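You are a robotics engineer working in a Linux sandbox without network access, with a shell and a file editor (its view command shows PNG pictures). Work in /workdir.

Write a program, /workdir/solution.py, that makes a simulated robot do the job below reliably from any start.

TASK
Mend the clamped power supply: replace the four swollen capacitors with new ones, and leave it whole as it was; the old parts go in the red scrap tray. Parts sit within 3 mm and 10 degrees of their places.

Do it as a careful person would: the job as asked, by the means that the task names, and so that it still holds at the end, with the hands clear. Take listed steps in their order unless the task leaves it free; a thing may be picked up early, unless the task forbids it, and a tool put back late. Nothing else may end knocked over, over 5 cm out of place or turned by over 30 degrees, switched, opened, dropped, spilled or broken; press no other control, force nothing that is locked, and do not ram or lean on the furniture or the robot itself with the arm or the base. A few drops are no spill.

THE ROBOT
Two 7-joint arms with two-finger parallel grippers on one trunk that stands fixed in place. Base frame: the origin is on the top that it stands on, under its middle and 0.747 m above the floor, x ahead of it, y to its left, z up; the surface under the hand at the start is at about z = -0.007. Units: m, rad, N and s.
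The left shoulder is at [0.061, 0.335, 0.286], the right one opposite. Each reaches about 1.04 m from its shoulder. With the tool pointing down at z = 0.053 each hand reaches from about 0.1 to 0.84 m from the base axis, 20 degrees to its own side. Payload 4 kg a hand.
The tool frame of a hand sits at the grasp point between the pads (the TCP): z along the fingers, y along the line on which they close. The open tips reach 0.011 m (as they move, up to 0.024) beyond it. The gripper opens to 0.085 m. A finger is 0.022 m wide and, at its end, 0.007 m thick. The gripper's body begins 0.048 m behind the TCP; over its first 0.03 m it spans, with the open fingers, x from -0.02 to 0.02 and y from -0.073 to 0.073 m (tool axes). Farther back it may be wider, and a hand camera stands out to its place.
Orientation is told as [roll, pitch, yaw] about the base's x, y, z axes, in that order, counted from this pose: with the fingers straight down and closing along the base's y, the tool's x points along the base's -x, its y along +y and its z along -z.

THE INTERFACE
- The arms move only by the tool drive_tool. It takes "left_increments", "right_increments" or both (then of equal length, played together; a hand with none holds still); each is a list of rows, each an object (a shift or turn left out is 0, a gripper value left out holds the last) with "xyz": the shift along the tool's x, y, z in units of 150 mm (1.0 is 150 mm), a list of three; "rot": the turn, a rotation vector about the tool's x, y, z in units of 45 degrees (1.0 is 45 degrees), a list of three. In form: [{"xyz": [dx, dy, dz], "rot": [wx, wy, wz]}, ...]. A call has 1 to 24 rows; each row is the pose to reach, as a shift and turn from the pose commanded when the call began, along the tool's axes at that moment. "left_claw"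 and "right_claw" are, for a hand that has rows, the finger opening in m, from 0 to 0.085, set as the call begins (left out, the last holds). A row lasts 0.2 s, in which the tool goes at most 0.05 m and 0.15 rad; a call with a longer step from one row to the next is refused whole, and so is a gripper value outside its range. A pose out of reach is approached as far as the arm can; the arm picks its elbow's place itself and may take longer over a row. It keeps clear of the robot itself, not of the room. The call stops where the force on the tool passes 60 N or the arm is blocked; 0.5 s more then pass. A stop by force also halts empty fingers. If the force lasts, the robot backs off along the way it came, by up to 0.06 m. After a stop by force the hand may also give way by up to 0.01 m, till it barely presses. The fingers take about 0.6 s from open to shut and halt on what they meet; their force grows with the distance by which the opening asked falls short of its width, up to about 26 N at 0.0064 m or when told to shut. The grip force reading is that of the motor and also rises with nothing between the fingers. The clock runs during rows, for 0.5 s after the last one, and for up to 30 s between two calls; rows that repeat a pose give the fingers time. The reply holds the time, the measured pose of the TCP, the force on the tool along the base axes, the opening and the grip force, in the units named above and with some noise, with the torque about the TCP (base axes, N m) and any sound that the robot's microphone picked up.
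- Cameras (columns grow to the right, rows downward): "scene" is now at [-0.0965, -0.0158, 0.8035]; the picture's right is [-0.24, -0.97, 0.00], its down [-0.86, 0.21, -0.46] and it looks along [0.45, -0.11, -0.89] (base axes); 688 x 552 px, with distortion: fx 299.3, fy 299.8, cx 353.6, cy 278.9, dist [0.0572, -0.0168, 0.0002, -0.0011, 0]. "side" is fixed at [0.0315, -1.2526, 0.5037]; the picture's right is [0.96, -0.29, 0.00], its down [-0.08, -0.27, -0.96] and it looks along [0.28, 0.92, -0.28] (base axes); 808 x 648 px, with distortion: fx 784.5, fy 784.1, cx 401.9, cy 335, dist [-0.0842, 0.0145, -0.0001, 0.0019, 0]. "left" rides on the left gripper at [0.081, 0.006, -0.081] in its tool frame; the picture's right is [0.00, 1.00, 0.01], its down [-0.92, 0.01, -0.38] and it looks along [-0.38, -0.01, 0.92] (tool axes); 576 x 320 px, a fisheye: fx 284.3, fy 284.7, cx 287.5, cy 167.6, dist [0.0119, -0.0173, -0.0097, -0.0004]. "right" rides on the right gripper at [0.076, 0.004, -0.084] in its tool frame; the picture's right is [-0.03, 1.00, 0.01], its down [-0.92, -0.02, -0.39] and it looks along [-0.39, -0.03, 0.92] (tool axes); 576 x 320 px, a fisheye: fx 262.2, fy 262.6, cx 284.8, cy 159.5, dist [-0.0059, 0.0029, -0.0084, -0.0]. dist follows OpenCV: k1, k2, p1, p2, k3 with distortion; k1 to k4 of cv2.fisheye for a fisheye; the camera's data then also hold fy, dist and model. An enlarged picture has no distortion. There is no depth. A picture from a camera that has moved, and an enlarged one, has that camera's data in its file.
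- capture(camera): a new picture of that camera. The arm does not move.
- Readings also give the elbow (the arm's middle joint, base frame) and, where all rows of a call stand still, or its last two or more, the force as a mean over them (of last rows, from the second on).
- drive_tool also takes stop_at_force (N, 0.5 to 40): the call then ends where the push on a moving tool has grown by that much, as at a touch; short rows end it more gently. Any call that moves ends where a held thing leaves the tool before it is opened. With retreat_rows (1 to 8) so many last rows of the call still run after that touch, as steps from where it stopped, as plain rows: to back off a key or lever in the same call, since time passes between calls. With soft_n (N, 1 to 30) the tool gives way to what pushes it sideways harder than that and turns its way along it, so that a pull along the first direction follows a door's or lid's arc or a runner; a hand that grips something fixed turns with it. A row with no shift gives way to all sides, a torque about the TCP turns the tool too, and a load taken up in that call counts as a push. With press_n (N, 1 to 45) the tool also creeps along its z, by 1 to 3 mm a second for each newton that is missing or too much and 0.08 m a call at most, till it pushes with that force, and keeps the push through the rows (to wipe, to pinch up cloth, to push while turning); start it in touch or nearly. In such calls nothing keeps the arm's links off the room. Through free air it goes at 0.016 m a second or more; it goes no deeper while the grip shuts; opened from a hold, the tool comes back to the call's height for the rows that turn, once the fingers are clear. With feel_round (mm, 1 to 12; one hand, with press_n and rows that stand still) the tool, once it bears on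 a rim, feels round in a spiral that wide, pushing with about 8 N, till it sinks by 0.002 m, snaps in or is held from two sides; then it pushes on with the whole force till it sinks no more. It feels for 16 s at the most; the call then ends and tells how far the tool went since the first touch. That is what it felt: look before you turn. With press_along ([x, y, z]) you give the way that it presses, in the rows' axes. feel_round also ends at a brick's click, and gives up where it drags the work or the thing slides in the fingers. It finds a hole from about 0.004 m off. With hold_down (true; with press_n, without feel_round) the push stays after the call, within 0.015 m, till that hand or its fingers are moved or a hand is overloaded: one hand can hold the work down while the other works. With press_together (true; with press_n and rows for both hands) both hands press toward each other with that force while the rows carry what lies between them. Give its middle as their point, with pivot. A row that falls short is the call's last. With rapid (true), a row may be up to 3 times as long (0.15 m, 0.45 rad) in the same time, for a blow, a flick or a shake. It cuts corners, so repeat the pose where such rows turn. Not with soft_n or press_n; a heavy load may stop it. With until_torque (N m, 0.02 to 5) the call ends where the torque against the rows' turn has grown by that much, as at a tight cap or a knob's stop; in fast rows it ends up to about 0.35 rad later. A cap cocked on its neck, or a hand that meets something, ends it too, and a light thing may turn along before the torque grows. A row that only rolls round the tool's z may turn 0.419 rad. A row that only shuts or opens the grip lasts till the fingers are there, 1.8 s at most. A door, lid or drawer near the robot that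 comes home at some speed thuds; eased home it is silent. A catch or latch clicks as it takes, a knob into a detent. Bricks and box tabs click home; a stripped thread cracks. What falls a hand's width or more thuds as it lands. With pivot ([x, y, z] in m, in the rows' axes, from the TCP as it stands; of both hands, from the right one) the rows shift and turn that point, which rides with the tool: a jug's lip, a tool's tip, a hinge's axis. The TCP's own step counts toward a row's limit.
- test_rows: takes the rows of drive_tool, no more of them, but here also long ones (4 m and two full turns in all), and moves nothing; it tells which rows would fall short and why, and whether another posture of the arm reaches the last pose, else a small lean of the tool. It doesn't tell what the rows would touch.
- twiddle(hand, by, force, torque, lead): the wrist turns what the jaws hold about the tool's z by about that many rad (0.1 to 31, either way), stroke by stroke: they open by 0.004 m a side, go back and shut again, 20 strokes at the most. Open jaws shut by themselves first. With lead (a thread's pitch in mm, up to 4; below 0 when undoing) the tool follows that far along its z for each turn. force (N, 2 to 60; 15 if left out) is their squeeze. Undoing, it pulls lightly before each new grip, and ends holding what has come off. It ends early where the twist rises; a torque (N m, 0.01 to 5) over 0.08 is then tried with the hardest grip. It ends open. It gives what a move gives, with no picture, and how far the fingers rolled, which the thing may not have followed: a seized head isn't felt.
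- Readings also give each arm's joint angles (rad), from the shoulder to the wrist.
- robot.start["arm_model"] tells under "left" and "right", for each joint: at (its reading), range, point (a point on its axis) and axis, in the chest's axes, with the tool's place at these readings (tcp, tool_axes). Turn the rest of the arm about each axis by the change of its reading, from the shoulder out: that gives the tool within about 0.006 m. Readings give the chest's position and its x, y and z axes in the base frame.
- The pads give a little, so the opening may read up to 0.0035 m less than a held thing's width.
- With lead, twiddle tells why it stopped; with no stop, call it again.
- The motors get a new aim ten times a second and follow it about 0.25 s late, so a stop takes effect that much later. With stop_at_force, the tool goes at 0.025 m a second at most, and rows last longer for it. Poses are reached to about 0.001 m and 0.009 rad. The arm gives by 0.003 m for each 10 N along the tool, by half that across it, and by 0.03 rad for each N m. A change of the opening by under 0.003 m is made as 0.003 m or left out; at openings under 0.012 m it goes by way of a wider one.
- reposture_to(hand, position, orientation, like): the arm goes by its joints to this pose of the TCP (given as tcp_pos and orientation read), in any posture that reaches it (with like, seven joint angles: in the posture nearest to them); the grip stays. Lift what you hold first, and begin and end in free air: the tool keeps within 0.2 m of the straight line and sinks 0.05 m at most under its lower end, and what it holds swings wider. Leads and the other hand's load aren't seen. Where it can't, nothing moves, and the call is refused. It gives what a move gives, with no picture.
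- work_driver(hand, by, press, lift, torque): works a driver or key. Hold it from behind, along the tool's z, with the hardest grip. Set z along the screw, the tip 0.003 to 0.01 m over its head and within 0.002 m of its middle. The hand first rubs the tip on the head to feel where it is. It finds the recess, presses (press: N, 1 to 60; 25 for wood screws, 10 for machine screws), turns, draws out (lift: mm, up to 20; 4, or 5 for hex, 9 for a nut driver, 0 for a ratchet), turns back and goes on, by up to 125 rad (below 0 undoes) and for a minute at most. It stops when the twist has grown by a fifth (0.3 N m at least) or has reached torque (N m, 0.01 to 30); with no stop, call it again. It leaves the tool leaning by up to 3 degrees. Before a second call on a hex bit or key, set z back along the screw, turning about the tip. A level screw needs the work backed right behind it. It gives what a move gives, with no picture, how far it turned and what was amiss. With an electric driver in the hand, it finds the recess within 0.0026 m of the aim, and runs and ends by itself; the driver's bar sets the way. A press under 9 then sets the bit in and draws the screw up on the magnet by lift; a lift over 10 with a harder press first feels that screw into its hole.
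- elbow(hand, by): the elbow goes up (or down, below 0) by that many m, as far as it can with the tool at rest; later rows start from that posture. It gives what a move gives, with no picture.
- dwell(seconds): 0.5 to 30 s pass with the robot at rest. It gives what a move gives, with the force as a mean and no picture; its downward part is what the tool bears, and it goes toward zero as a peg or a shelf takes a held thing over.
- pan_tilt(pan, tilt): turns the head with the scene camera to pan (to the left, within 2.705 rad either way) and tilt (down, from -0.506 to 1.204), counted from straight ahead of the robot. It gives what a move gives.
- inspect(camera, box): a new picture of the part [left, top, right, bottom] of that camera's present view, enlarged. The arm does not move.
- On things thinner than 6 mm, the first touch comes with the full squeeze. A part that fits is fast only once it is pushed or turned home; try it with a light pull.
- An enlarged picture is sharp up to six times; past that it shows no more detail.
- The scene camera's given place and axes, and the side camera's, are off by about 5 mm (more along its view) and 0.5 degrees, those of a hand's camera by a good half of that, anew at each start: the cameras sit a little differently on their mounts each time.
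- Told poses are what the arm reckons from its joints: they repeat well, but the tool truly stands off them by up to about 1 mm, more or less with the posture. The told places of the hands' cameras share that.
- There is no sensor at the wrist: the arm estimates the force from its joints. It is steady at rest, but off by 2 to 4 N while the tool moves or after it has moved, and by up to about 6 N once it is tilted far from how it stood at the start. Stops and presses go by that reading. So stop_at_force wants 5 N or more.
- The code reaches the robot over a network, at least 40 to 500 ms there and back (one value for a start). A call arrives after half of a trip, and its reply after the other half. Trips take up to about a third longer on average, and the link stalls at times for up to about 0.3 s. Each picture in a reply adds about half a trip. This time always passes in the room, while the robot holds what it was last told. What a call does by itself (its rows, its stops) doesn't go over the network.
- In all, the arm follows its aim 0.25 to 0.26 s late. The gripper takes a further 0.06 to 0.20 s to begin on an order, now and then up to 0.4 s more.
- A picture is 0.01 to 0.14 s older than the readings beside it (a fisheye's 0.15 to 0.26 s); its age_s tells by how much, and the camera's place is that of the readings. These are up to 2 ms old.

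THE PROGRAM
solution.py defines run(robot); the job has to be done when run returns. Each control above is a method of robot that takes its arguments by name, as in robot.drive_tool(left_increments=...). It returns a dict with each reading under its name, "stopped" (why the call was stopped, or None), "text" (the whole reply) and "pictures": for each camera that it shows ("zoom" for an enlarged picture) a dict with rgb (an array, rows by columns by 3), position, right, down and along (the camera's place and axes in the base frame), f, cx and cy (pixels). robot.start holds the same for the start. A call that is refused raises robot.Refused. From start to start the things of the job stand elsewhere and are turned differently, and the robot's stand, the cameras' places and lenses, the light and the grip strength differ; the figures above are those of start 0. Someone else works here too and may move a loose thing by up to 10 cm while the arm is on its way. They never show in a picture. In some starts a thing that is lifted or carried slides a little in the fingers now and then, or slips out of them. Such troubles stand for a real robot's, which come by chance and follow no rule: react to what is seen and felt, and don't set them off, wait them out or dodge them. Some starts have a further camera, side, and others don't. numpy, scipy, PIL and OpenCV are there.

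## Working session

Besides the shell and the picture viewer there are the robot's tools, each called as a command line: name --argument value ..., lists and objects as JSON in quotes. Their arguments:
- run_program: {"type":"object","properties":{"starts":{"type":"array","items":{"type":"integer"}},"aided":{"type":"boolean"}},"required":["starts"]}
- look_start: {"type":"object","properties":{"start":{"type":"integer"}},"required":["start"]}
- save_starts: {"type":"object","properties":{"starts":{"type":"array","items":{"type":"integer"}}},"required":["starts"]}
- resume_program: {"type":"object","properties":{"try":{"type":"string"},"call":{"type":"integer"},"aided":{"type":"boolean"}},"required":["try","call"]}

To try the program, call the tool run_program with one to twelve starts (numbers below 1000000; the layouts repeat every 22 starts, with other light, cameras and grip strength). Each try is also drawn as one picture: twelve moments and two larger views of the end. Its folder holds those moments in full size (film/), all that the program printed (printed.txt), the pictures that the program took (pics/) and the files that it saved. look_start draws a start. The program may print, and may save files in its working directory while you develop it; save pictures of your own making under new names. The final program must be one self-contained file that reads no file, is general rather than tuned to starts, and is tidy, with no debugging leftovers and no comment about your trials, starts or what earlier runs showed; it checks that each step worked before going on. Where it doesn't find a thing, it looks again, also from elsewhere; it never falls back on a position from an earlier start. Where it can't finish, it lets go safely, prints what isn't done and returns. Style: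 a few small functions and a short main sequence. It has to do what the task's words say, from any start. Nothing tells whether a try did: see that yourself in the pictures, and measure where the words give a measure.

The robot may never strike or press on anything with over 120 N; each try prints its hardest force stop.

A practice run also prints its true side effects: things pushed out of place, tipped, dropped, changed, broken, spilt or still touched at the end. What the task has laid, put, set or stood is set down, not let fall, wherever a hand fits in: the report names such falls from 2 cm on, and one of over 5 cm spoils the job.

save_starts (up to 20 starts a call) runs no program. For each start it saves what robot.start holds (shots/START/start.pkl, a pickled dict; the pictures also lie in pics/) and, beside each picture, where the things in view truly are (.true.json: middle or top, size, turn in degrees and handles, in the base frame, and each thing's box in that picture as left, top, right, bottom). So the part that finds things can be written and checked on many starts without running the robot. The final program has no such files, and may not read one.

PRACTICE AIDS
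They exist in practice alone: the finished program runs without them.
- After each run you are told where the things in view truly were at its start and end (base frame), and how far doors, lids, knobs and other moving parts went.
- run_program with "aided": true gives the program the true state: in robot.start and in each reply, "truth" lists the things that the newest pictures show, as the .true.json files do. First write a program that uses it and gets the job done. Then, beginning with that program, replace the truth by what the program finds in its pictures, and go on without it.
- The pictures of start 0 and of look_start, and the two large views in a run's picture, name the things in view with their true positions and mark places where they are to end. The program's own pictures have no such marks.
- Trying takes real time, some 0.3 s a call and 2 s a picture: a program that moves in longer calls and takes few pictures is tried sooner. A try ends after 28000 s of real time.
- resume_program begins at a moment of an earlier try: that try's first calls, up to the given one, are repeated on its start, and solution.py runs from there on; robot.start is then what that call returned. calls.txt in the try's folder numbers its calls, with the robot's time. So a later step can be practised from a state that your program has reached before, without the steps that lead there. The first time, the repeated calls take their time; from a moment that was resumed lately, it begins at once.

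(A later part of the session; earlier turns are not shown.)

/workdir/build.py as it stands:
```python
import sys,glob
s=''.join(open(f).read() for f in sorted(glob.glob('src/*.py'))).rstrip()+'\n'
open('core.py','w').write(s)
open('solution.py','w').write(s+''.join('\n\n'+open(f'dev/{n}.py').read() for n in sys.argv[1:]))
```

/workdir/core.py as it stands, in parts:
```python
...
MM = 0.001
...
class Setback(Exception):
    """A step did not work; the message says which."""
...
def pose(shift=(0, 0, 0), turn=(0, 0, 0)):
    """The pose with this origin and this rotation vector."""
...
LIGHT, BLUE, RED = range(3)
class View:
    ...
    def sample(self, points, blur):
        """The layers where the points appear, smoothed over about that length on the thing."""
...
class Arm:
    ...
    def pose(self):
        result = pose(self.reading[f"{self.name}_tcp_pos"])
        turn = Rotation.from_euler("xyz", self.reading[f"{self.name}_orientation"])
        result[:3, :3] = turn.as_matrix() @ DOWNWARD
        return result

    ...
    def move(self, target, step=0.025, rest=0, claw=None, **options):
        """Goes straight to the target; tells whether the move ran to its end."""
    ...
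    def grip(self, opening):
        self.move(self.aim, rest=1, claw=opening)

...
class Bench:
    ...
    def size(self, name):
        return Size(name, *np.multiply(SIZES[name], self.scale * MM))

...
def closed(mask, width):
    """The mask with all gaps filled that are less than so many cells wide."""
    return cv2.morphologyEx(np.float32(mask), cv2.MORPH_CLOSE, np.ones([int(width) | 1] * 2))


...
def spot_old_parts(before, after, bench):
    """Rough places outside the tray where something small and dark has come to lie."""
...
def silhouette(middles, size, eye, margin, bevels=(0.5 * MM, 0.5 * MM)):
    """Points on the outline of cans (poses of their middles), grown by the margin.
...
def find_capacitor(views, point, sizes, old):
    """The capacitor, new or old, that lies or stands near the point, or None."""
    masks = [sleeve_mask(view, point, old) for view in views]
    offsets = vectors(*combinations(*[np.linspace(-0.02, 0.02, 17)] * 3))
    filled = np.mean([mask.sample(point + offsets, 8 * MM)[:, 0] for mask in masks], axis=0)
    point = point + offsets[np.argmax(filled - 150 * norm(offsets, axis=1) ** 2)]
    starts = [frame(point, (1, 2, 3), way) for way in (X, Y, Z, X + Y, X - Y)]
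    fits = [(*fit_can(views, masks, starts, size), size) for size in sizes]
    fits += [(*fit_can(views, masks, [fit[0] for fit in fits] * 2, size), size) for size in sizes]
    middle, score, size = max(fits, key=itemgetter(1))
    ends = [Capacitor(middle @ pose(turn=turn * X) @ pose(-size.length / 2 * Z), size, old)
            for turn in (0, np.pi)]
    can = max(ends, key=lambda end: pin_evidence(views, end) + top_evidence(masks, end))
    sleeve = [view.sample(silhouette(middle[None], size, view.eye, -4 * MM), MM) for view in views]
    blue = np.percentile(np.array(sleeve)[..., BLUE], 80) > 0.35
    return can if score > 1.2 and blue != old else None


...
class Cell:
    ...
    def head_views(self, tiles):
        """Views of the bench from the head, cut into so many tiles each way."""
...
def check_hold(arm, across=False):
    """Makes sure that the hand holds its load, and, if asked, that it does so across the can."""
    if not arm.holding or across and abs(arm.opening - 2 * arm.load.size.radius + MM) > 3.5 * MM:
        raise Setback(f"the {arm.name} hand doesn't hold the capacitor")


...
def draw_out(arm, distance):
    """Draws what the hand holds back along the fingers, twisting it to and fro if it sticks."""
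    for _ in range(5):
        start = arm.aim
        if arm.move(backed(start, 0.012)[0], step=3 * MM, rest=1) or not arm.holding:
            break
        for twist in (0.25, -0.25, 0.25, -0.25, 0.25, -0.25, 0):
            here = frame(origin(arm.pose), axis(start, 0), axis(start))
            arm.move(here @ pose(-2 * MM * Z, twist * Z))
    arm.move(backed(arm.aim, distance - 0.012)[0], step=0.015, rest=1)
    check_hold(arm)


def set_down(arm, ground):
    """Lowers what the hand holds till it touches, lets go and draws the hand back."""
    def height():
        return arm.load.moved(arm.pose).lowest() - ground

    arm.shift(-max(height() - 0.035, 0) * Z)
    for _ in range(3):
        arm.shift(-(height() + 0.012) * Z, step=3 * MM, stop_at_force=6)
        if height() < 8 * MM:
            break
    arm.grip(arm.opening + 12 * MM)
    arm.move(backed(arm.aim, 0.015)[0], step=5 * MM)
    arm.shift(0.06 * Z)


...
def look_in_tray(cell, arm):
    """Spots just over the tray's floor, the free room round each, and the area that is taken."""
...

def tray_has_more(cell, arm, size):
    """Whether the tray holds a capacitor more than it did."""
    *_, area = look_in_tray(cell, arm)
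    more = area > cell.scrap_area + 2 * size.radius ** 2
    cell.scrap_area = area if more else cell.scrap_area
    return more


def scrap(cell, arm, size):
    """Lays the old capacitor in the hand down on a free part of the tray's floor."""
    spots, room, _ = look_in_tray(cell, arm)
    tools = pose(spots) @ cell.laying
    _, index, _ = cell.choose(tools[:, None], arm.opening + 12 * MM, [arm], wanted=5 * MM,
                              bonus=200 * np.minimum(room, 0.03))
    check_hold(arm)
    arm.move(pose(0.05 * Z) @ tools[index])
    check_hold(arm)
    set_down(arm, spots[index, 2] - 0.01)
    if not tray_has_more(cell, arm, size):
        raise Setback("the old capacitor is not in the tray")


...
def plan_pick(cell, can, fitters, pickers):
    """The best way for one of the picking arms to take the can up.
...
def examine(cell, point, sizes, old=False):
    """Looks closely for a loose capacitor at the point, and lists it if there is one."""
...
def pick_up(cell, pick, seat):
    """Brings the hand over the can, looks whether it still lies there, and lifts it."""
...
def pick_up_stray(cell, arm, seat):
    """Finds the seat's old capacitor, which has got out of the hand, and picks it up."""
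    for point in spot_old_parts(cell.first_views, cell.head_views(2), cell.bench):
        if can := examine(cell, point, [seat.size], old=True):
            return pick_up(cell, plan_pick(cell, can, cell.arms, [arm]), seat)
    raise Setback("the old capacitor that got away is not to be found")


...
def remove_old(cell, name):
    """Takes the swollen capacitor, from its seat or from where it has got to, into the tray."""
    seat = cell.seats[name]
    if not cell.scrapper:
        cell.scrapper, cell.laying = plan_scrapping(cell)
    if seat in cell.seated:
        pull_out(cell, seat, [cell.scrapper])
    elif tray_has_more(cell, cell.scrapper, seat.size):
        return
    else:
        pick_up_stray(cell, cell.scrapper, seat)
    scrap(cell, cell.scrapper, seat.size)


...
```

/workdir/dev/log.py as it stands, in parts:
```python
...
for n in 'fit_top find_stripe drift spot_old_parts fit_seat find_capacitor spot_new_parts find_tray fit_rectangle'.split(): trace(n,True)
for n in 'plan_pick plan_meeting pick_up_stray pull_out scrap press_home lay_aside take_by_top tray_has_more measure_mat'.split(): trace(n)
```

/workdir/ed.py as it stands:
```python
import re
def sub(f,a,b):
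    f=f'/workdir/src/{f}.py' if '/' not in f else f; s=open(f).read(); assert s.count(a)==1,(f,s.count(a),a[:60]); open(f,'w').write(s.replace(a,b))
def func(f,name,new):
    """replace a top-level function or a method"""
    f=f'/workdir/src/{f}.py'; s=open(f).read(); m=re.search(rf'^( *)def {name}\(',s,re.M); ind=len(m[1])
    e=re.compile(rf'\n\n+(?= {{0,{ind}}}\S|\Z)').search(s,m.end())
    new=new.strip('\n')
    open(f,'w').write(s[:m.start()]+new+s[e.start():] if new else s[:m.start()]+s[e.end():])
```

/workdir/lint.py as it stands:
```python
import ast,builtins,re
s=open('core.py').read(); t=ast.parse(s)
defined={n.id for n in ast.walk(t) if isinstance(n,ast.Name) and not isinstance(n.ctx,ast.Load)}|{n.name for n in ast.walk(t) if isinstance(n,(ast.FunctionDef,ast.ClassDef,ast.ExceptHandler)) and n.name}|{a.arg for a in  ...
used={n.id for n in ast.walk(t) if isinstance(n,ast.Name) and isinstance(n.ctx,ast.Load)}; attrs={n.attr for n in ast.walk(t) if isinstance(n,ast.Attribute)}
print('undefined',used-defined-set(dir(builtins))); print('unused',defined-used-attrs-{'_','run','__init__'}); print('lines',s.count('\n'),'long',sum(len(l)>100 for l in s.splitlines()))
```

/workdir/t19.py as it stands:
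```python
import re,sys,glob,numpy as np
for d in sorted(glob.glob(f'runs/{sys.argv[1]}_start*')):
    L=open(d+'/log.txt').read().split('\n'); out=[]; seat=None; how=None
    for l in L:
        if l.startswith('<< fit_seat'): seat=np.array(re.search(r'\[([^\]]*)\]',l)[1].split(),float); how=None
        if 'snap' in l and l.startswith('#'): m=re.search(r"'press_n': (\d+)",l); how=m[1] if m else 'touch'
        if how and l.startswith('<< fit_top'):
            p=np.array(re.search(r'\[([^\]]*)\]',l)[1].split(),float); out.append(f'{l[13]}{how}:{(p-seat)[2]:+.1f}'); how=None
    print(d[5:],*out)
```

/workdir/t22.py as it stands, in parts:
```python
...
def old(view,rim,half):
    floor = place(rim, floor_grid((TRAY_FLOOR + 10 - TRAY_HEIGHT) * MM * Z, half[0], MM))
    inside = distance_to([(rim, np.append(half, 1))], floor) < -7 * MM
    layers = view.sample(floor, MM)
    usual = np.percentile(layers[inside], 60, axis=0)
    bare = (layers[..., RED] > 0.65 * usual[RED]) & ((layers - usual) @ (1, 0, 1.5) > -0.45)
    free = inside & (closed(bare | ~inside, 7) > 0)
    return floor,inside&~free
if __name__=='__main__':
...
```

```bash
cd /workdir && cp -r src src_bak_035 && cat > e1.py <<'EOF'
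from ed import *
sub('f_work','''    bare = (layers[..., RED] > 0.65 * usual[RED]) & ((layers - usual) @ (1, 0, 1.5) > -0.45)
    free = inside & (closed(bare | ~inside, 7) > 0)
''','''    dark = (usual - layers) @ (1, -1 / 3, 1 / 2) > 0.3
    bare = layers[..., RED] > np.where(dark, max(0.7 * usual[RED], 0.65), 0.6 * usual[RED] - 0.12)
    free = inside & (closed(bare | ~inside, 5) > 0)
''')
sub('f_work','''    if not tray_has_more(cell, arm, size):
        raise Setback("the old capacitor is not in the tray")
''','''    if not tray_has_more(cell, arm, size) and find_stray(cell, size):
        raise Setback("the old capacitor is not in the tray")
''')
sub('f_work','''def scrap(cell, arm, size):''','''def find_stray(cell, size):
    """An old capacitor that has come to lie outside the tray, or None."""
    spotted = spot_old_parts(cell.first_views, cell.head_views(2), cell.bench)
    return next(filter(None, (examine(cell, point, [size], old=True) for point in spotted)), None)


def scrap(cell, arm, size):''')
func('f_work','pick_up_stray','')
sub('f_work','''    else:
        pick_up_stray(cell, cell.scrapper, seat)
    scrap(''','''    elif stray := find_stray(cell, seat.size):
        pick_up(cell, plan_pick(cell, stray, cell.arms, [cell.scrapper]), seat)
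    else:
        raise Setback("the old capacitor that got away is not to be found")
    scrap(''')
sub('f_work','''        if height() < 8 * MM:
            break
    arm.grip(''','''        if height() < 8 * MM:
            break
    check_hold(arm)
    arm.grip(''')
sub('f_work','''    check_hold(arm)
    arm.move(pose(0.05 * Z) @ tools[index])
    check_hold(arm)
    set_down''','''    check_hold(arm)
    arm.move(pose(0.05 * Z) @ tools[index])
    set_down''')
sub('d_parts','''    sleeve = [view.sample(silhouette(middle[None], size, view.eye, -4 * MM), MM) for view in views]
    blue = np.percentile(np.array(sleeve)[..., BLUE], 80) > 0.35
''','''    sleeve = [view.sample(silhouette(middle[None], size, view.eye, -inset), 0.5 * MM)
              for view, inset in product(views, (1.5 * MM, 4 * MM))]
    blue = np.percentile(np.array(sleeve)[..., BLUE], 90) > 0.32
''')
EOF
python e1.py && python build.py log mech && python lint.py; cat dev/log.py | head -80; cat dev/mech.py | head -60
```

```text
undefined set()
unused set()
lines 1500 long 0
import pickle, traceback, time as _time
LOG=open('log.txt','w',buffering=1); STORE=[]
np.set_printoptions(precision=1,suppress=True,linewidth=200)
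def log(*a): print(*a,file=LOG)
_vi=View.__init__
def _init(self,picture,correction=np.eye(4)):
    _vi(self,picture,correction); self.pic=picture
View.__init__=_init
def pack(v):
    if isinstance(v,View): return dict(v.pic,position=v.eye,right=v.axes[:,0],down=v.axes[:,1],along=v.axes[:,2],rgb=None,n=v.pic['n'])
    if isinstance(v,(list,tuple)): return [pack(x) for x in v]
    if isinstance(v,dict): return {k:pack(x) for k,x in v.items()}
    if hasattr(v,'__dataclass_fields__'): return dict(pack(vars(v)),cls=type(v).__name__)
    return v
def keep(tag,**k):
    STORE.append(dict(pack(k),tag=tag)); pickle.dump(STORE,open('store.pkl','wb'))
class Spy:
    def __init__(s,r): s.r=r; s.start=r.start; s.Refused=r.Refused; s.n=0; s.truth=r.start.get('truth')
    def __getattr__(s,name):
        def call(**k):
            try: o=getattr(s.r,name)(**k)
            except s.r.Refused as e: log('REFUSED',name,e); raise
            s.n+=1
            if name=='inspect':
                o['pictures']['zoom']['n']=s.n; s.truth=o.get('truth')
                cv2.imwrite(f'z{s.n}.jpg',o['pictures']['zoom']['rgb'][...,::-1],[cv2.IMWRITE_JPEG_QUALITY,98,cv2.IMWRITE_JPEG_SAMPLING_FACTOR,cv2.IMWRITE_JPEG_SAMPLING_FACTOR_444])
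                log(f'#{s.n}',name,k['camera'])
            else:
                for h in('left','right'):
                    if k.get('hand')==h or h+'_increments' in k:
                        if h+'_tcp_pos' not in o: log(f'#{s.n}',name,o['text'][:200]); continue
                        log(f'#{s.n}',round(o['time']),name[:5],h[0],np.array(o[h+'_tcp_pos'])*1e3,np.degrees(o[h+'_orientation']).round().astype(int),'F',np.array(o[h+'_wrist_force']),'w',round(o[h+'_grip_width']*1e3,1),'q3',round(o[h+'_joint angles'][2],2),
                            {a:(round(b,4) if isinstance(b,float) else b) for a,b in k.items() if 'incr' not in a and a not in('hand','position','orientation','like')} or '',(o['stopped'] or '')[:160],
                            {a:b for a,b in o.items() if not a.startswith(('left','right','chest','head','stopped')) and a not in('text','truth','pictures','time','stops so far')} or '')
            return o
        return call
def brief(v):
    if isinstance(v,Capacitor): return f'<{v.size.name} {origin(v.pose)*1e3} z{(axis(v.pose)*100).round().astype(int)} x{(axis(v.pose,0)*100).round().astype(int)}>'
    if isinstance(v,Arm): return v.name
    if isinstance(v,Pick): return brief([v.merit,v.kind,v.arm,v.target,v.opening])
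    if isinstance(v,np.ndarray) and v.shape==(4,4): return f'{origin(v)*1e3} z{(axis(v)*100).round().astype(int)} x{(axis(v,0)*100).round().astype(int)}'
    if isinstance(v,np.ndarray): return str(v*1e3)
    if isinstance(v,(list,tuple)): return '('+', '.join(map(brief,v))+')'
    return f'{v:.3f}' if isinstance(v,float) else str(v)
def trace(name,store=False):
    f=globals()[name]
    def g(*a,**k):
        if not store: log('>>',name)
        o=f(*a,**k); log('<<',name,brief(o))
        if store: keep(name,args=a,out=o,now=SPY[0].truth)
        return o
    globals()[name]=g
SPY=[]
for n in 'fit_top find_stripe drift spot_old_parts fit_seat find_capacitor spot_new_parts find_tray fit_rectangle'.split(): trace(n,True)
for n in 'plan_pick plan_meeting pick_up_stray pull_out scrap press_home lay_aside take_by_top tray_has_more measure_mat'.split(): trace(n)
_run=run
_si=Setback.__init__
Setback.__init__=lambda s,*a:(_si(s,*a),log('SETBACK',*a))[0]
_survey=survey
def survey(c):
    _survey(c); keep('bench',bench=c.bench,head=c.head_error); log('BENCH',brief(list(vars(c.bench).values())))
def run(robot):
    robot=Spy(robot); SPY.append(robot); keep('truth',truth=robot.start.get('truth'))
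    try: _run(robot); log('END')
    except Exception: log(traceback.format_exc())
```

```bash
cd /workdir && sed -i 's/pick_up_stray/find_stray/' dev/log.py rep.py && cat > e1.py <<'EOF'
from ed import *
sub('f_work','''    arm.move(pose(0.05 * Z) @ tools[index])
    set_down''','''    arm.move(pose(0.05 * Z) @ tools[index])
    check_hold(arm)
    set_down''')
func('f_work','tray_has_more','''
def tray_has_more(cell, arm, size):
    """Whether the tray holds a capacitor more than when this was last asked."""
    before, cell.scrap_area = cell.scrap_area, look_in_tray(cell, arm)[2]
    return cell.scrap_area > before + 2 * size.radius ** 2
''')
EOF
python e1.py && python build.py log mech && python lint.py; cat dev/mech.py; cat rep.py
```

```text
undefined set()
unused set()
lines 1499 long 0
_run=run
_si=Setback.__init__
Setback.__init__=lambda s,*a:(_si(s,*a),log('SETBACK',*a))[0]
_survey=survey
def survey(c):
    _survey(c); keep('bench',bench=c.bench,head=c.head_error); log('BENCH',brief(list(vars(c.bench).values())))
def run(robot):
    robot=Spy(robot); SPY.append(robot); keep('truth',truth=robot.start.get('truth'))
    try: _run(robot); log('END')
    except Exception: log(traceback.format_exc())
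import sys,glob,re
for d in sorted(glob.glob(f'runs/{sys.argv[1]}*')):
    L=open(d+'/log.txt').read().splitlines(); ev=[]; n=''
    for l in L:
        if l.startswith('#'): n=l.split()[0]
        m=re.search(r"'heard': '([^']*)'",l)
        if m: ev.append(m[1]+('' if m[1] in('pop','snap') else n))
        if 'held thing left' in l: ev.append('LOST'+n)
        elif 'stopped' in l and not re.search('changed by as much|it sank|SETBACK|Setback',l): ev.append('STOP'+n+l[l.index('stopped')+26:][:50])
        if l.startswith(('SETBACK','PRINT')) or re.match(r'\S*(Error|Setback)',l): ev.append(f'[{n} {l[:110]}]')
        if l.startswith('>> lay_aside'): ev.append('aside'+n)
        if l.startswith('REFUSED'): ev.append('ref'+n)
    print(d[5:],' '.join(ev))
```

run_program --starts '[204,211,199,200,213,214,216,217,219,202,208,233]'

```text
start 204: the program ran to its end; ended at 692 s after 391 calls; force stops 0; side effects: none; picture: runs/036_start204/film.png
truly, at the start (base frame, m): new capacitor middle [0.129, 0.143, 0.007], turned -20.0 degrees; new capacitor middle [0.176, -0.071, 0.007], turned 97.0 degrees; new capacitor middle [0.365, 0.111, 0.004], turned 6.0 degrees; new capacitor middle [0.301, 0.109, 0.004], turned 24.0 degrees; swollen capacitor middle [0.469, -0.049, 0.044], turned 174.0 degrees; swollen capacitor middle [0.463, -0.102, 0.044], turned 174.0 degrees; swollen capacitor middle [0.375, -0.001, 0.042], turned 174.0 degrees; swollen capacitor middle [0.37, -0.049, 0.042], turned 174.0 degrees; red scrap tray top [0.735, -0.089, 0.01], turned 168.0 degrees; capacitor leaflet middle [0.485, -0.322, 0.13], turned 177.0 degrees; clamped power supply middle [0.427, -0.055, 0.029], turned 174.0 degrees; blue job board middle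 [0.539, -0.173, 0.007], turned 177.0 degrees
truly, at the end (base frame, m): new capacitor middle [0.463, -0.102, 0.042], turned 174.0 degrees; new capacitor middle [0.469, -0.049, 0.042], turned 174.0 degrees; new capacitor middle [0.37, -0.049, 0.04], turned 174.0 degrees; new capacitor middle [0.375, -0.001, 0.041], turned 174.0 degrees; swollen capacitor middle [0.713, -0.106, 0.022], turned -151.0 degrees; swollen capacitor middle [0.72, -0.06, 0.022], turned -146.0 degrees; swollen capacitor middle [0.765, -0.063, 0.019], turned 31.0 degrees; swollen capacitor middle [0.75, -0.1, 0.019], turned -150.0 degrees; red scrap tray top [0.735, -0.089, 0.01], turned 168.0 degrees

start 211: the program ran to its end; ended at 976 s after 420 calls; force stops 0; side effects: none; picture: runs/036_start211/film.png
truly, at the start (base frame, m): new capacitor middle [0.225, -0.383, 0.009], turned -101.0 degrees; new capacitor middle [0.385, -0.37, 0.009], turned 179.0 degrees; new capacitor middle [0.181, -0.151, 0.017], turned 71.0 degrees; new capacitor middle [0.308, -0.291, 0.033], turned 65.0 degrees; swollen capacitor middle [0.307, -0.091, 0.048], turned -86.0 degrees; swollen capacitor middle [0.362, -0.087, 0.048], turned -86.0 degrees; swollen capacitor middle [0.276, -0.196, 0.045], turned -86.0 degrees; swollen capacitor middle [0.326, -0.192, 0.045], turned -86.0 degrees; red scrap tray top [0.312, 0.229, 0.013], turned 99.0 degrees; capacitor leaflet middle [0.592, -0.04, 0.134], turned -90.0 degrees; blue job board middle [0.435, 0.009, 0.009], turned -90.0 degrees; clamped power supply middle [0.321, -0.133, 0.032], turned -86.0 degrees
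truly, at the end (base frame, m): new capacitor middle [0.306, -0.09, 0.046], turned -86.0 degrees; new capacitor middle [0.362, -0.086, 0.046], turned -86.0 degrees; new capacitor middle [0.276, -0.196, 0.045], turned -86.0 degrees; new capacitor middle [0.325, -0.192, 0.044], turned -86.0 degrees; swollen capacitor middle [0.309, 0.198, 0.025], turned -10.0 degrees; swollen capacitor middle [0.346, 0.216, 0.024], turned -10.0 degrees; swollen capacitor middle [0.315, 0.243, 0.021], turned -10.0 degrees; swollen capacitor middle [0.282, 0.248, 0.021], turned -20.0 degrees; red scrap tray top [0.312, 0.229, 0.013], turned 99.0 degrees

start 199: the program ran to its end; ended at 2192 s after 997 calls; force stops 0; side effects: none; picture: runs/036_start199/film.png
truly, at the start (base frame, m): new capacitor middle [0.187, 0.089, 0.022], turned 176.0 degrees; new capacitor middle [0.137, -0.134, 0.011], turned 47.0 degrees; new capacitor middle [0.171, 0.0, 0.012], turned -180.0 degrees; new capacitor middle [0.174, -0.157, 0.012], turned -131.0 degrees; swollen capacitor middle [0.466, 0.003, 0.049], turned 176.0 degrees; swollen capacitor middle [0.462, -0.053, 0.049], turned 176.0 degrees; swollen capacitor middle [0.365, 0.049, 0.047], turned 176.0 degrees; swollen capacitor middle [0.361, -0.001, 0.047], turned 176.0 degrees; red scrap tray top [0.754, -0.053, 0.014], turned -44.0 degrees; capacitor leaflet middle [0.499, -0.306, 0.139], turned -180.0 degrees; clamped power supply middle [0.421, -0.006, 0.033], turned 176.0 degrees; blue job board middle [0.548, -0.148, 0.01], turned -180.0 degrees; red scrap tray middle [0.754, -0.053, 0.028], turned -44.0 degrees
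truly, at the end (base frame, m): new capacitor middle [0.462, -0.053, 0.048], turned 176.0 degrees; new capacitor middle [0.466, 0.004, 0.048], turned 176.0 degrees; new capacitor middle [0.362, -0.001, 0.046], turned 176.0 degrees; new capacitor middle [0.365, 0.049, 0.046], turned 176.0 degrees; swollen capacitor middle [0.737, -0.026, 0.027], turned -149.0 degrees; swollen capacitor middle [0.715, -0.066, 0.027], turned -144.0 degrees; swollen capacitor middle [0.76, -0.071, 0.023], turned 34.0 degrees; swollen capacitor middle [0.788, -0.043, 0.023], turned -150.0 degrees; red scrap tray top [0.754, -0.053, 0.014], turned -44.0 degrees

start 200: the program ran to its end; ended at 813 s after 434 calls; force stops 0; side effects: none; picture: runs/036_start200/film.png
truly, at the start (base frame, m): new capacitor middle [0.165, -0.225, 0.024], turned 24.0 degrees; new capacitor middle [0.259, 0.042, 0.024], turned 13.0 degrees; new capacitor middle [0.278, 0.114, 0.02], turned -117.0 degrees; new capacitor middle [0.147, 0.044, 0.016], turned -143.0 degrees; swollen capacitor middle [0.435, -0.01, 0.052], turned -180.0 degrees; swollen capacitor middle [0.436, -0.067, 0.052], turned -180.0 degrees; swollen capacitor middle [0.329, 0.03, 0.049], turned -180.0 degrees; swollen capacitor middle [0.329, -0.022, 0.049], turned -180.0 degrees; red scrap tray top [0.738, -0.05, 0.016], turned -113.0 degrees; capacitor leaflet middle [0.481, -0.308, 0.134], turned -180.0 degrees; blue job board middle [0.53, -0.145, 0.011], turned -180.0 degrees; clamped power supply middle [0.391, -0.022, 0.035], turned -180.0 degrees; red scrap tray middle [0.738, -0.05, 0.03], turned -113.0 degrees
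truly, at the end (base frame, m): new capacitor middle [0.436, -0.067, 0.05], turned -180.0 degrees; new capacitor middle [0.435, -0.01, 0.05], turned -180.0 degrees; new capacitor middle [0.329, -0.022, 0.048], turned -180.0 degrees; new capacitor middle [0.329, 0.029, 0.048], turned -180.0 degrees; swollen capacitor middle [0.75, -0.075, 0.028], turned 13.0 degrees; swollen capacitor middle [0.725, -0.026, 0.028], turned -171.0 degrees; swollen capacitor middle [0.698, -0.067, 0.025], turned -160.0 degrees; swollen capacitor middle [0.77, -0.042, 0.025], turned 19.0 degrees; red scrap tray top [0.738, -0.05, 0.016], turned -113.0 degrees

start 213: the program ran to its end; ended at 714 s after 382 calls; force stops 0; side effects: none; picture: runs/036_start213/film.png
truly, at the start (base frame, m): new capacitor middle [0.201, -0.244, 0.018], turned 106.0 degrees; new capacitor middle [0.213, -0.315, 0.018], turned -117.0 degrees; new capacitor middle [0.312, -0.332, 0.021], turned -96.0 degrees; new capacitor middle [0.487, -0.137, 0.014], turned -23.0 degrees; swollen capacitor middle [0.336, -0.082, 0.045], turned -90.0 degrees; swollen capacitor middle [0.392, -0.082, 0.045], turned -90.0 degrees; swollen capacitor middle [0.298, -0.186, 0.042], turned -90.0 degrees; swollen capacitor middle [0.348, -0.185, 0.042], turned -90.0 degrees; red scrap tray top [0.356, 0.238, 0.01], turned 89.0 degrees; capacitor leaflet middle [0.62, -0.029, 0.13], turned -90.0 degrees; blue job board middle [0.462, 0.018, 0.006], turned -90.0 degrees; clamped power supply middle [0.348, -0.125, 0.029], turned -90.0 degrees; red scrap tray middle [0.356, 0.238, 0.024], turned 89.0 degrees
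truly, at the end (base frame, m): new capacitor middle [0.336, -0.082, 0.043], turned -90.0 degrees; new capacitor middle [0.393, -0.082, 0.043], turned -90.0 degrees; new capacitor middle [0.298, -0.186, 0.041], turned -90.0 degrees; new capacitor middle [0.348, -0.185, 0.042], turned -90.0 degrees; swollen capacitor middle [0.341, 0.206, 0.022], turned -9.0 degrees; swollen capacitor middle [0.382, 0.215, 0.022], turned 165.0 degrees; swollen capacitor middle [0.336, 0.255, 0.018], turned 171.0 degrees; swollen capacitor middle [0.361, 0.249, 0.018], turned 170.0 degrees; red scrap tray top [0.357, 0.238, 0.01], turned 89.0 degrees

start 214: the program ran to its end; ended at 1043 s after 441 calls; force stops 0; side effects: none; picture: runs/036_start214/film.png
truly, at the start (base frame, m): new capacitor middle [0.502, -0.089, 0.016], turned -68.0 degrees; new capacitor middle [0.307, -0.379, 0.011], turned -71.0 degrees; new capacitor middle [0.149, -0.226, 0.009], turned 27.0 degrees; new capacitor middle [0.205, -0.164, 0.013], turned -177.0 degrees; swollen capacitor middle [0.34, -0.076, 0.044], turned -90.0 degrees; swollen capacitor middle [0.398, -0.076, 0.044], turned -90.0 degrees; swollen capacitor middle [0.301, -0.183, 0.042], turned -90.0 degrees; swollen capacitor middle [0.352, -0.183, 0.042], turned -90.0 degrees; red scrap tray top [0.359, 0.242, 0.007], turned 94.0 degrees; capacitor leaflet middle [0.64, -0.029, 0.134], turned -90.0 degrees; blue job board middle [0.476, 0.02, 0.004], turned -90.0 degrees; clamped power supply middle [0.352, -0.121, 0.027], turned -90.0 degrees; red scrap tray middle [0.359, 0.242, 0.02], turned 94.0 degrees
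truly, at the end (base frame, m): new capacitor middle [0.398, -0.076, 0.042], turned -90.0 degrees; new capacitor middle [0.339, -0.076, 0.042], turned -90.0 degrees; new capacitor middle [0.3, -0.183, 0.041], turned -90.0 degrees; new capacitor middle [0.353, -0.183, 0.04], turned -90.0 degrees; swollen capacitor middle [0.32, 0.264, 0.02], turned -11.0 degrees; swollen capacitor middle [0.38, 0.259, 0.02], turned 158.0 degrees; swollen capacitor middle [0.347, 0.265, 0.016], turned -24.0 degrees; swollen capacitor middle [0.342, 0.232, 0.016], turned -31.0 degrees; red scrap tray top [0.359, 0.242, 0.007], turned 94.0 degrees

start 216: the program ran to its end; ended at 795 s after 402 calls; force stops 0; side effects: none; picture: runs/036_start216/film.png
truly, at the start (base frame, m): new capacitor middle [0.205, -0.186, 0.022], turned -106.0 degrees; new capacitor middle [0.125, 0.005, 0.011], turned 57.0 degrees; new capacitor middle [0.183, 0.134, 0.007], turned -46.0 degrees; new capacitor middle [0.245, -0.081, 0.019], turned -6.0 degrees; swollen capacitor middle [0.409, -0.02, 0.049], turned -170.0 degrees; swollen capacitor middle [0.419, -0.074, 0.049], turned -170.0 degrees; swollen capacitor middle [0.302, -0.001, 0.046], turned -170.0 degrees; swollen capacitor middle [0.311, -0.05, 0.046], turned -170.0 degrees; red scrap tray top [0.729, -0.033, 0.014], turned -130.0 degrees; capacitor leaflet middle [0.46, -0.302, 0.138], turned 180.0 degrees; blue job board middle [0.508, -0.146, 0.01], turned 180.0 degrees; clamped power supply middle [0.369, -0.039, 0.033], turned -170.0 degrees
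truly, at the end (base frame, m): new capacitor middle [0.409, -0.019, 0.048], turned -170.0 degrees; new capacitor middle [0.419, -0.073, 0.047], turned -170.0 degrees; new capacitor middle [0.311, -0.049, 0.045], turned -170.0 degrees; new capacitor middle [0.302, 0.0, 0.045], turned -170.0 degrees; swollen capacitor middle [0.738, -0.067, 0.026], turned -2.0 degrees; swollen capacitor middle [0.717, -0.006, 0.026], turned -179.0 degrees; swollen capacitor middle [0.716, -0.045, 0.023], turned -179.0 degrees; swollen capacitor middle [0.757, -0.034, 0.023], turned -4.0 degrees; red scrap tray top [0.729, -0.033, 0.014], turned -130.0 degrees

start 217: the program ran to its end; ended at 910 s after 484 calls; force stops 0; side effects: none; picture: runs/036_start217/film.png
truly, at the start (base frame, m): new capacitor middle [0.299, -0.402, 0.011], turned -88.0 degrees; new capacitor middle [0.475, -0.205, 0.017], turned 94.0 degrees; new capacitor middle [0.503, -0.302, 0.013], turned -176.0 degrees; new capacitor middle [0.356, -0.51, 0.002], turned -78.0 degrees; swollen capacitor middle [0.342, -0.111, 0.044], turned -101.0 degrees; swollen capacitor middle [0.397, -0.121, 0.044], turned -101.0 degrees; swollen capacitor middle [0.286, -0.205, 0.041], turned -101.0 degrees; swollen capacitor middle [0.335, -0.214, 0.041], turned -101.0 degrees; red scrap tray top [0.373, 0.178, 0.009], turned 85.0 degrees; capacitor leaflet middle [0.614, -0.083, 0.129], turned -93.0 degrees; blue job board middle [0.46, -0.028, 0.005], turned -93.0 degrees; clamped power supply middle [0.346, -0.156, 0.028], turned -101.0 degrees; red scrap tray middle [0.373, 0.178, 0.022], turned 85.0 degrees
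truly, at the end (base frame, m): new capacitor middle [0.342, -0.111, 0.042], turned -100.0 degrees; new capacitor middle [0.397, -0.121, 0.042], turned -100.0 degrees; new capacitor middle [0.286, -0.205, 0.04], turned -100.0 degrees; new capacitor middle [0.334, -0.214, 0.04], turned -100.0 degrees; swollen capacitor middle [0.355, 0.146, 0.021], turned 146.0 degrees; swollen capacitor middle [0.401, 0.15, 0.021], turned -27.0 degrees; swollen capacitor middle [0.354, 0.206, 0.017], turned -33.0 degrees; swollen capacitor middle [0.388, 0.202, 0.017], turned -33.0 degrees; red scrap tray top [0.373, 0.178, 0.009], turned 85.0 degrees

start 219: the program ran to its end; ended at 688 s after 359 calls; force stops 0; side effects: none; picture: runs/036_start219/film.png
truly, at the start (base frame, m): new capacitor middle [0.263, -0.167, 0.017], turned 11.0 degrees; new capacitor middle [0.268, 0.098, 0.017], turned -74.0 degrees; new capacitor middle [0.072, -0.14, 0.002], turned 153.0 degrees; new capacitor middle [0.12, -0.074, 0.002], turned -22.0 degrees; swollen capacitor middle [0.425, -0.026, 0.044], turned 178.0 degrees; swollen capacitor middle [0.423, -0.082, 0.044], turned 178.0 degrees; swollen capacitor middle [0.322, 0.016, 0.042], turned 178.0 degrees; swollen capacitor middle [0.32, -0.035, 0.042], turned 178.0 degrees; red scrap tray top [0.703, -0.052, 0.009], turned 57.0 degrees; capacitor leaflet middle [0.448, -0.327, 0.13], turned 178.0 degrees; clamped power supply middle [0.381, -0.036, 0.028], turned 178.0 degrees; blue job board middle [0.503, -0.17, 0.005], turned 178.0 degrees; red scrap tray middle [0.703, -0.052, 0.022], turned 57.0 degrees
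truly, at the end (base frame, m): new capacitor middle [0.425, -0.026, 0.043], turned 178.0 degrees; new capacitor middle [0.423, -0.082, 0.044], turned 178.0 degrees; new capacitor middle [0.32, -0.034, 0.041], turned 178.0 degrees; new capacitor middle [0.322, 0.016, 0.041], turned 178.0 degrees; swollen capacitor middle [0.713, -0.073, 0.021], turned 20.0 degrees; swollen capacitor middle [0.692, -0.028, 0.021], turned -175.0 degrees; swollen capacitor middle [0.725, -0.041, 0.017], turned -3.0 degrees; swollen capacitor middle [0.748, -0.045, 0.018], turned -1.0 degrees; red scrap tray top [0.703, -0.052, 0.009], turned 57.0 degrees

start 202: the program ran to its end; ended at 885 s after 402 calls; force stops 0; side effects: none; picture: runs/036_start202/film.png
truly, at the start (base frame, m): new capacitor middle [0.431, -0.139, 0.018], turned -22.0 degrees; new capacitor middle [0.152, -0.184, 0.018], turned 175.0 degrees; new capacitor middle [0.353, -0.418, 0.002], turned -104.0 degrees; new capacitor middle [0.253, -0.027, 0.015], turned 43.0 degrees; swollen capacitor middle [0.28, -0.118, 0.046], turned -94.0 degrees; swollen capacitor middle [0.337, -0.122, 0.046], turned -94.0 degrees; swollen capacitor middle [0.233, -0.221, 0.043], turned -94.0 degrees; swollen capacitor middle [0.284, -0.224, 0.043], turned -94.0 degrees; red scrap tray top [0.341, 0.174, 0.01], turned 95.0 degrees; capacitor leaflet middle [0.58, -0.096, 0.133], turned -94.0 degrees; blue job board middle [0.422, -0.034, 0.006], turned -94.0 degrees; red scrap tray middle [0.341, 0.174, 0.024], turned 95.0 degrees; clamped power supply middle [0.288, -0.163, 0.029], turned -94.0 degrees
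truly, at the end (base frame, m): new capacitor middle [0.337, -0.122, 0.044], turned -94.0 degrees; new capacitor middle [0.28, -0.118, 0.044], turned -94.0 degrees; new capacitor middle [0.233, -0.221, 0.042], turned -94.0 degrees; new capacitor middle [0.284, -0.225, 0.042], turned -94.0 degrees; swollen capacitor middle [0.323, 0.157, 0.022], turned -35.0 degrees; swollen capacitor middle [0.338, 0.206, 0.022], turned 146.0 degrees; swollen capacitor middle [0.369, 0.152, 0.019], turned -33.0 degrees; swollen capacitor middle [0.299, 0.205, 0.019], turned -32.0 degrees; red scrap tray top [0.341, 0.174, 0.01], turned 95.0 degrees

start 208: the program ran to its end; ended at 801 s after 409 calls; force stops 0; side effects: none; picture: runs/036_start208/film.png
truly, at the start (base frame, m): new capacitor middle [0.237, -0.313, 0.022], turned 167.0 degrees; new capacitor middle [0.511, -0.158, 0.022], turned 109.0 degrees; new capacitor middle [0.222, -0.205, 0.019], turned 171.0 degrees; new capacitor middle [0.256, -0.271, 0.019], turned -17.0 degrees; swollen capacitor middle [0.343, -0.063, 0.049], turned -86.0 degrees; swollen capacitor middle [0.399, -0.06, 0.049], turned -86.0 degrees; swollen capacitor middle [0.312, -0.169, 0.047], turned -86.0 degrees; swollen capacitor middle [0.361, -0.165, 0.047], turned -86.0 degrees; red scrap tray top [0.334, 0.237, 0.014], turned -84.0 degrees; capacitor leaflet middle [0.628, -0.001, 0.136], turned -86.0 degrees; blue job board middle [0.468, 0.037, 0.01], turned -86.0 degrees; clamped power supply middle [0.357, -0.106, 0.033], turned -86.0 degrees; red scrap tray middle [0.334, 0.237, 0.028], turned -84.0 degrees
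truly, at the end (base frame, m): new capacitor middle [0.343, -0.063, 0.047], turned -86.0 degrees; new capacitor middle [0.398, -0.06, 0.047], turned -86.0 degrees; new capacitor middle [0.362, -0.165, 0.045], turned -86.0 degrees; new capacitor middle [0.312, -0.169, 0.046], turned -86.0 degrees; swollen capacitor middle [0.32, 0.207, 0.026], turned 171.0 degrees; swollen capacitor middle [0.355, 0.211, 0.026], turned 162.0 degrees; swollen capacitor middle [0.312, 0.264, 0.023], turned 170.0 degrees; swollen capacitor middle [0.343, 0.26, 0.023], turned -11.0 degrees; red scrap tray top [0.334, 0.237, 0.014], turned -84.0 degrees

start 233: the program ran to its end; ended at 811 s after 427 calls; force stops 0; side effects: none; picture: runs/036_start233/film.png
truly, at the start (base frame, m): new capacitor middle [0.225, -0.383, 0.009], turned -101.0 degrees; new capacitor middle [0.385, -0.37, 0.009], turned 179.0 degrees; new capacitor middle [0.181, -0.151, 0.017], turned 71.0 degrees; new capacitor middle [0.308, -0.291, 0.033], turned 65.0 degrees; swollen capacitor middle [0.307, -0.091, 0.048], turned -86.0 degrees; swollen capacitor middle [0.362, -0.087, 0.048], turned -86.0 degrees; swollen capacitor middle [0.276, -0.196, 0.045], turned -86.0 degrees; swollen capacitor middle [0.326, -0.192, 0.045], turned -86.0 degrees; red scrap tray top [0.312, 0.229, 0.013], turned 99.0 degrees; capacitor leaflet middle [0.592, -0.04, 0.134], turned -90.0 degrees; blue job board middle [0.435, 0.009, 0.009], turned -90.0 degrees; clamped power supply middle [0.321, -0.133, 0.032], turned -86.0 degrees
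truly, at the end (base frame, m): new capacitor middle [0.306, -0.091, 0.047], turned -86.0 degrees; new capacitor middle [0.362, -0.087, 0.046], turned -86.0 degrees; new capacitor middle [0.276, -0.196, 0.044], turned -86.0 degrees; new capacitor middle [0.326, -0.192, 0.045], turned -86.0 degrees; swollen capacitor middle [0.306, 0.193, 0.025], turned -9.0 degrees; swollen capacitor middle [0.353, 0.216, 0.025], turned -16.0 degrees; swollen capacitor middle [0.285, 0.239, 0.021], turned -14.0 degrees; swollen capacitor middle [0.321, 0.237, 0.021], turned -15.0 degrees; red scrap tray top [0.312, 0.229, 0.013], turned 99.0 degrees
```

```bash
cd /workdir; python rep.py 036; python t19.py 036
```

```text
036_start199 pop pop pop pop [#158 SETBACK the left hand doesn't hold the capacitor] snap [#344 SETBACK no new large capacitor is to be found] [#470 SETBACK no new large capacitor is to be found] ref#477 [#604 SETBACK no new large capacitor is to be found] [#730 SETBACK no new large capacitor is to be found] aside#776 snap aside#857 snap aside#934 snap
036_start200 pop pop pop pop snap LOST#211 [#211 SETBACK the right hand doesn't hold the capacitor] aside#234 [#263 SETBACK the capacitor's top and stripe are not to be seen] aside#266 snap snap snap
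036_start202 pop pop pop pop snap ref#229 ref#229 snap aside#266 snap aside#338 snap
036_start204 pop pop pop pop ref#126 snap aside#208 snap snap aside#332 snap
036_start208 ref#40 pop pop pop pop ref#180 snap aside#216 snap ref#305 snap ref#327 aside#342 snap
036_start211 pop pop pop pop ref#156 aside#165 snap aside#235 snap snap aside#358 snap
036_start213 ref#29 pop pop pop pop snap snap snap aside#322 snap
036_start214 pop pop pop pop [#170 SETBACK the capacitor's top and stripe are not to be seen] aside#173 ref#216 ref#216 snap aside#253 snap snap aside#378 ref#379 snap
036_start216 pop pop pop pop ref#176 snap aside#212 snap snap aside#338 snap
036_start217 pop pop pop pop snap aside#213 snap ref#289 snap pop [#334 SETBACK the new capacitor doesn't sit as it should] aside#335 ref#382 snap aside#420 snap
036_start219 pop pop pop pop snap snap snap snap
036_start233 pop pop pop pop aside#164 snap snap snap aside#342 aside#365 snap
036_start199 l10:-0.3 l15:+0.9 s15:+0.0 s15:+0.1
036_start200 l15:-0.6 l15:+0.0 s10:+0.5 s10:+0.2
036_start202 l10:+0.5 l15:+0.8 s10:-0.7 s15:-0.2
036_start204 l10:+0.0 l10:-0.5 s10:-0.6 s15:+0.3
036_start208 l15:-0.3 l16:-1.3 s16:+0.6 s15:+0.4
036_start211 l15:+0.1 l16:-0.5 s16:-0.7 stouch:+1.9
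036_start213 l15:-0.4 l15:+0.2 s15:+0.7 s10:+0.6
036_start214 l15:-0.2 l10:-0.2 s15:-1.3 s10:+1.1
036_start216 l16:+1.0 l15:+0.3 s16:-0.1 s15:+0.9
036_start217 l15:+0.8 l15:+1.0 s15:+0.8 s15:+0.4 s15:+0.3
036_start219 l10:+0.3 l10:-0.8 s15:-0.3 s15:+0.6
036_start233 l15:+0.2 l15:+0.0 s15:+2.7 s10:+0.4
```

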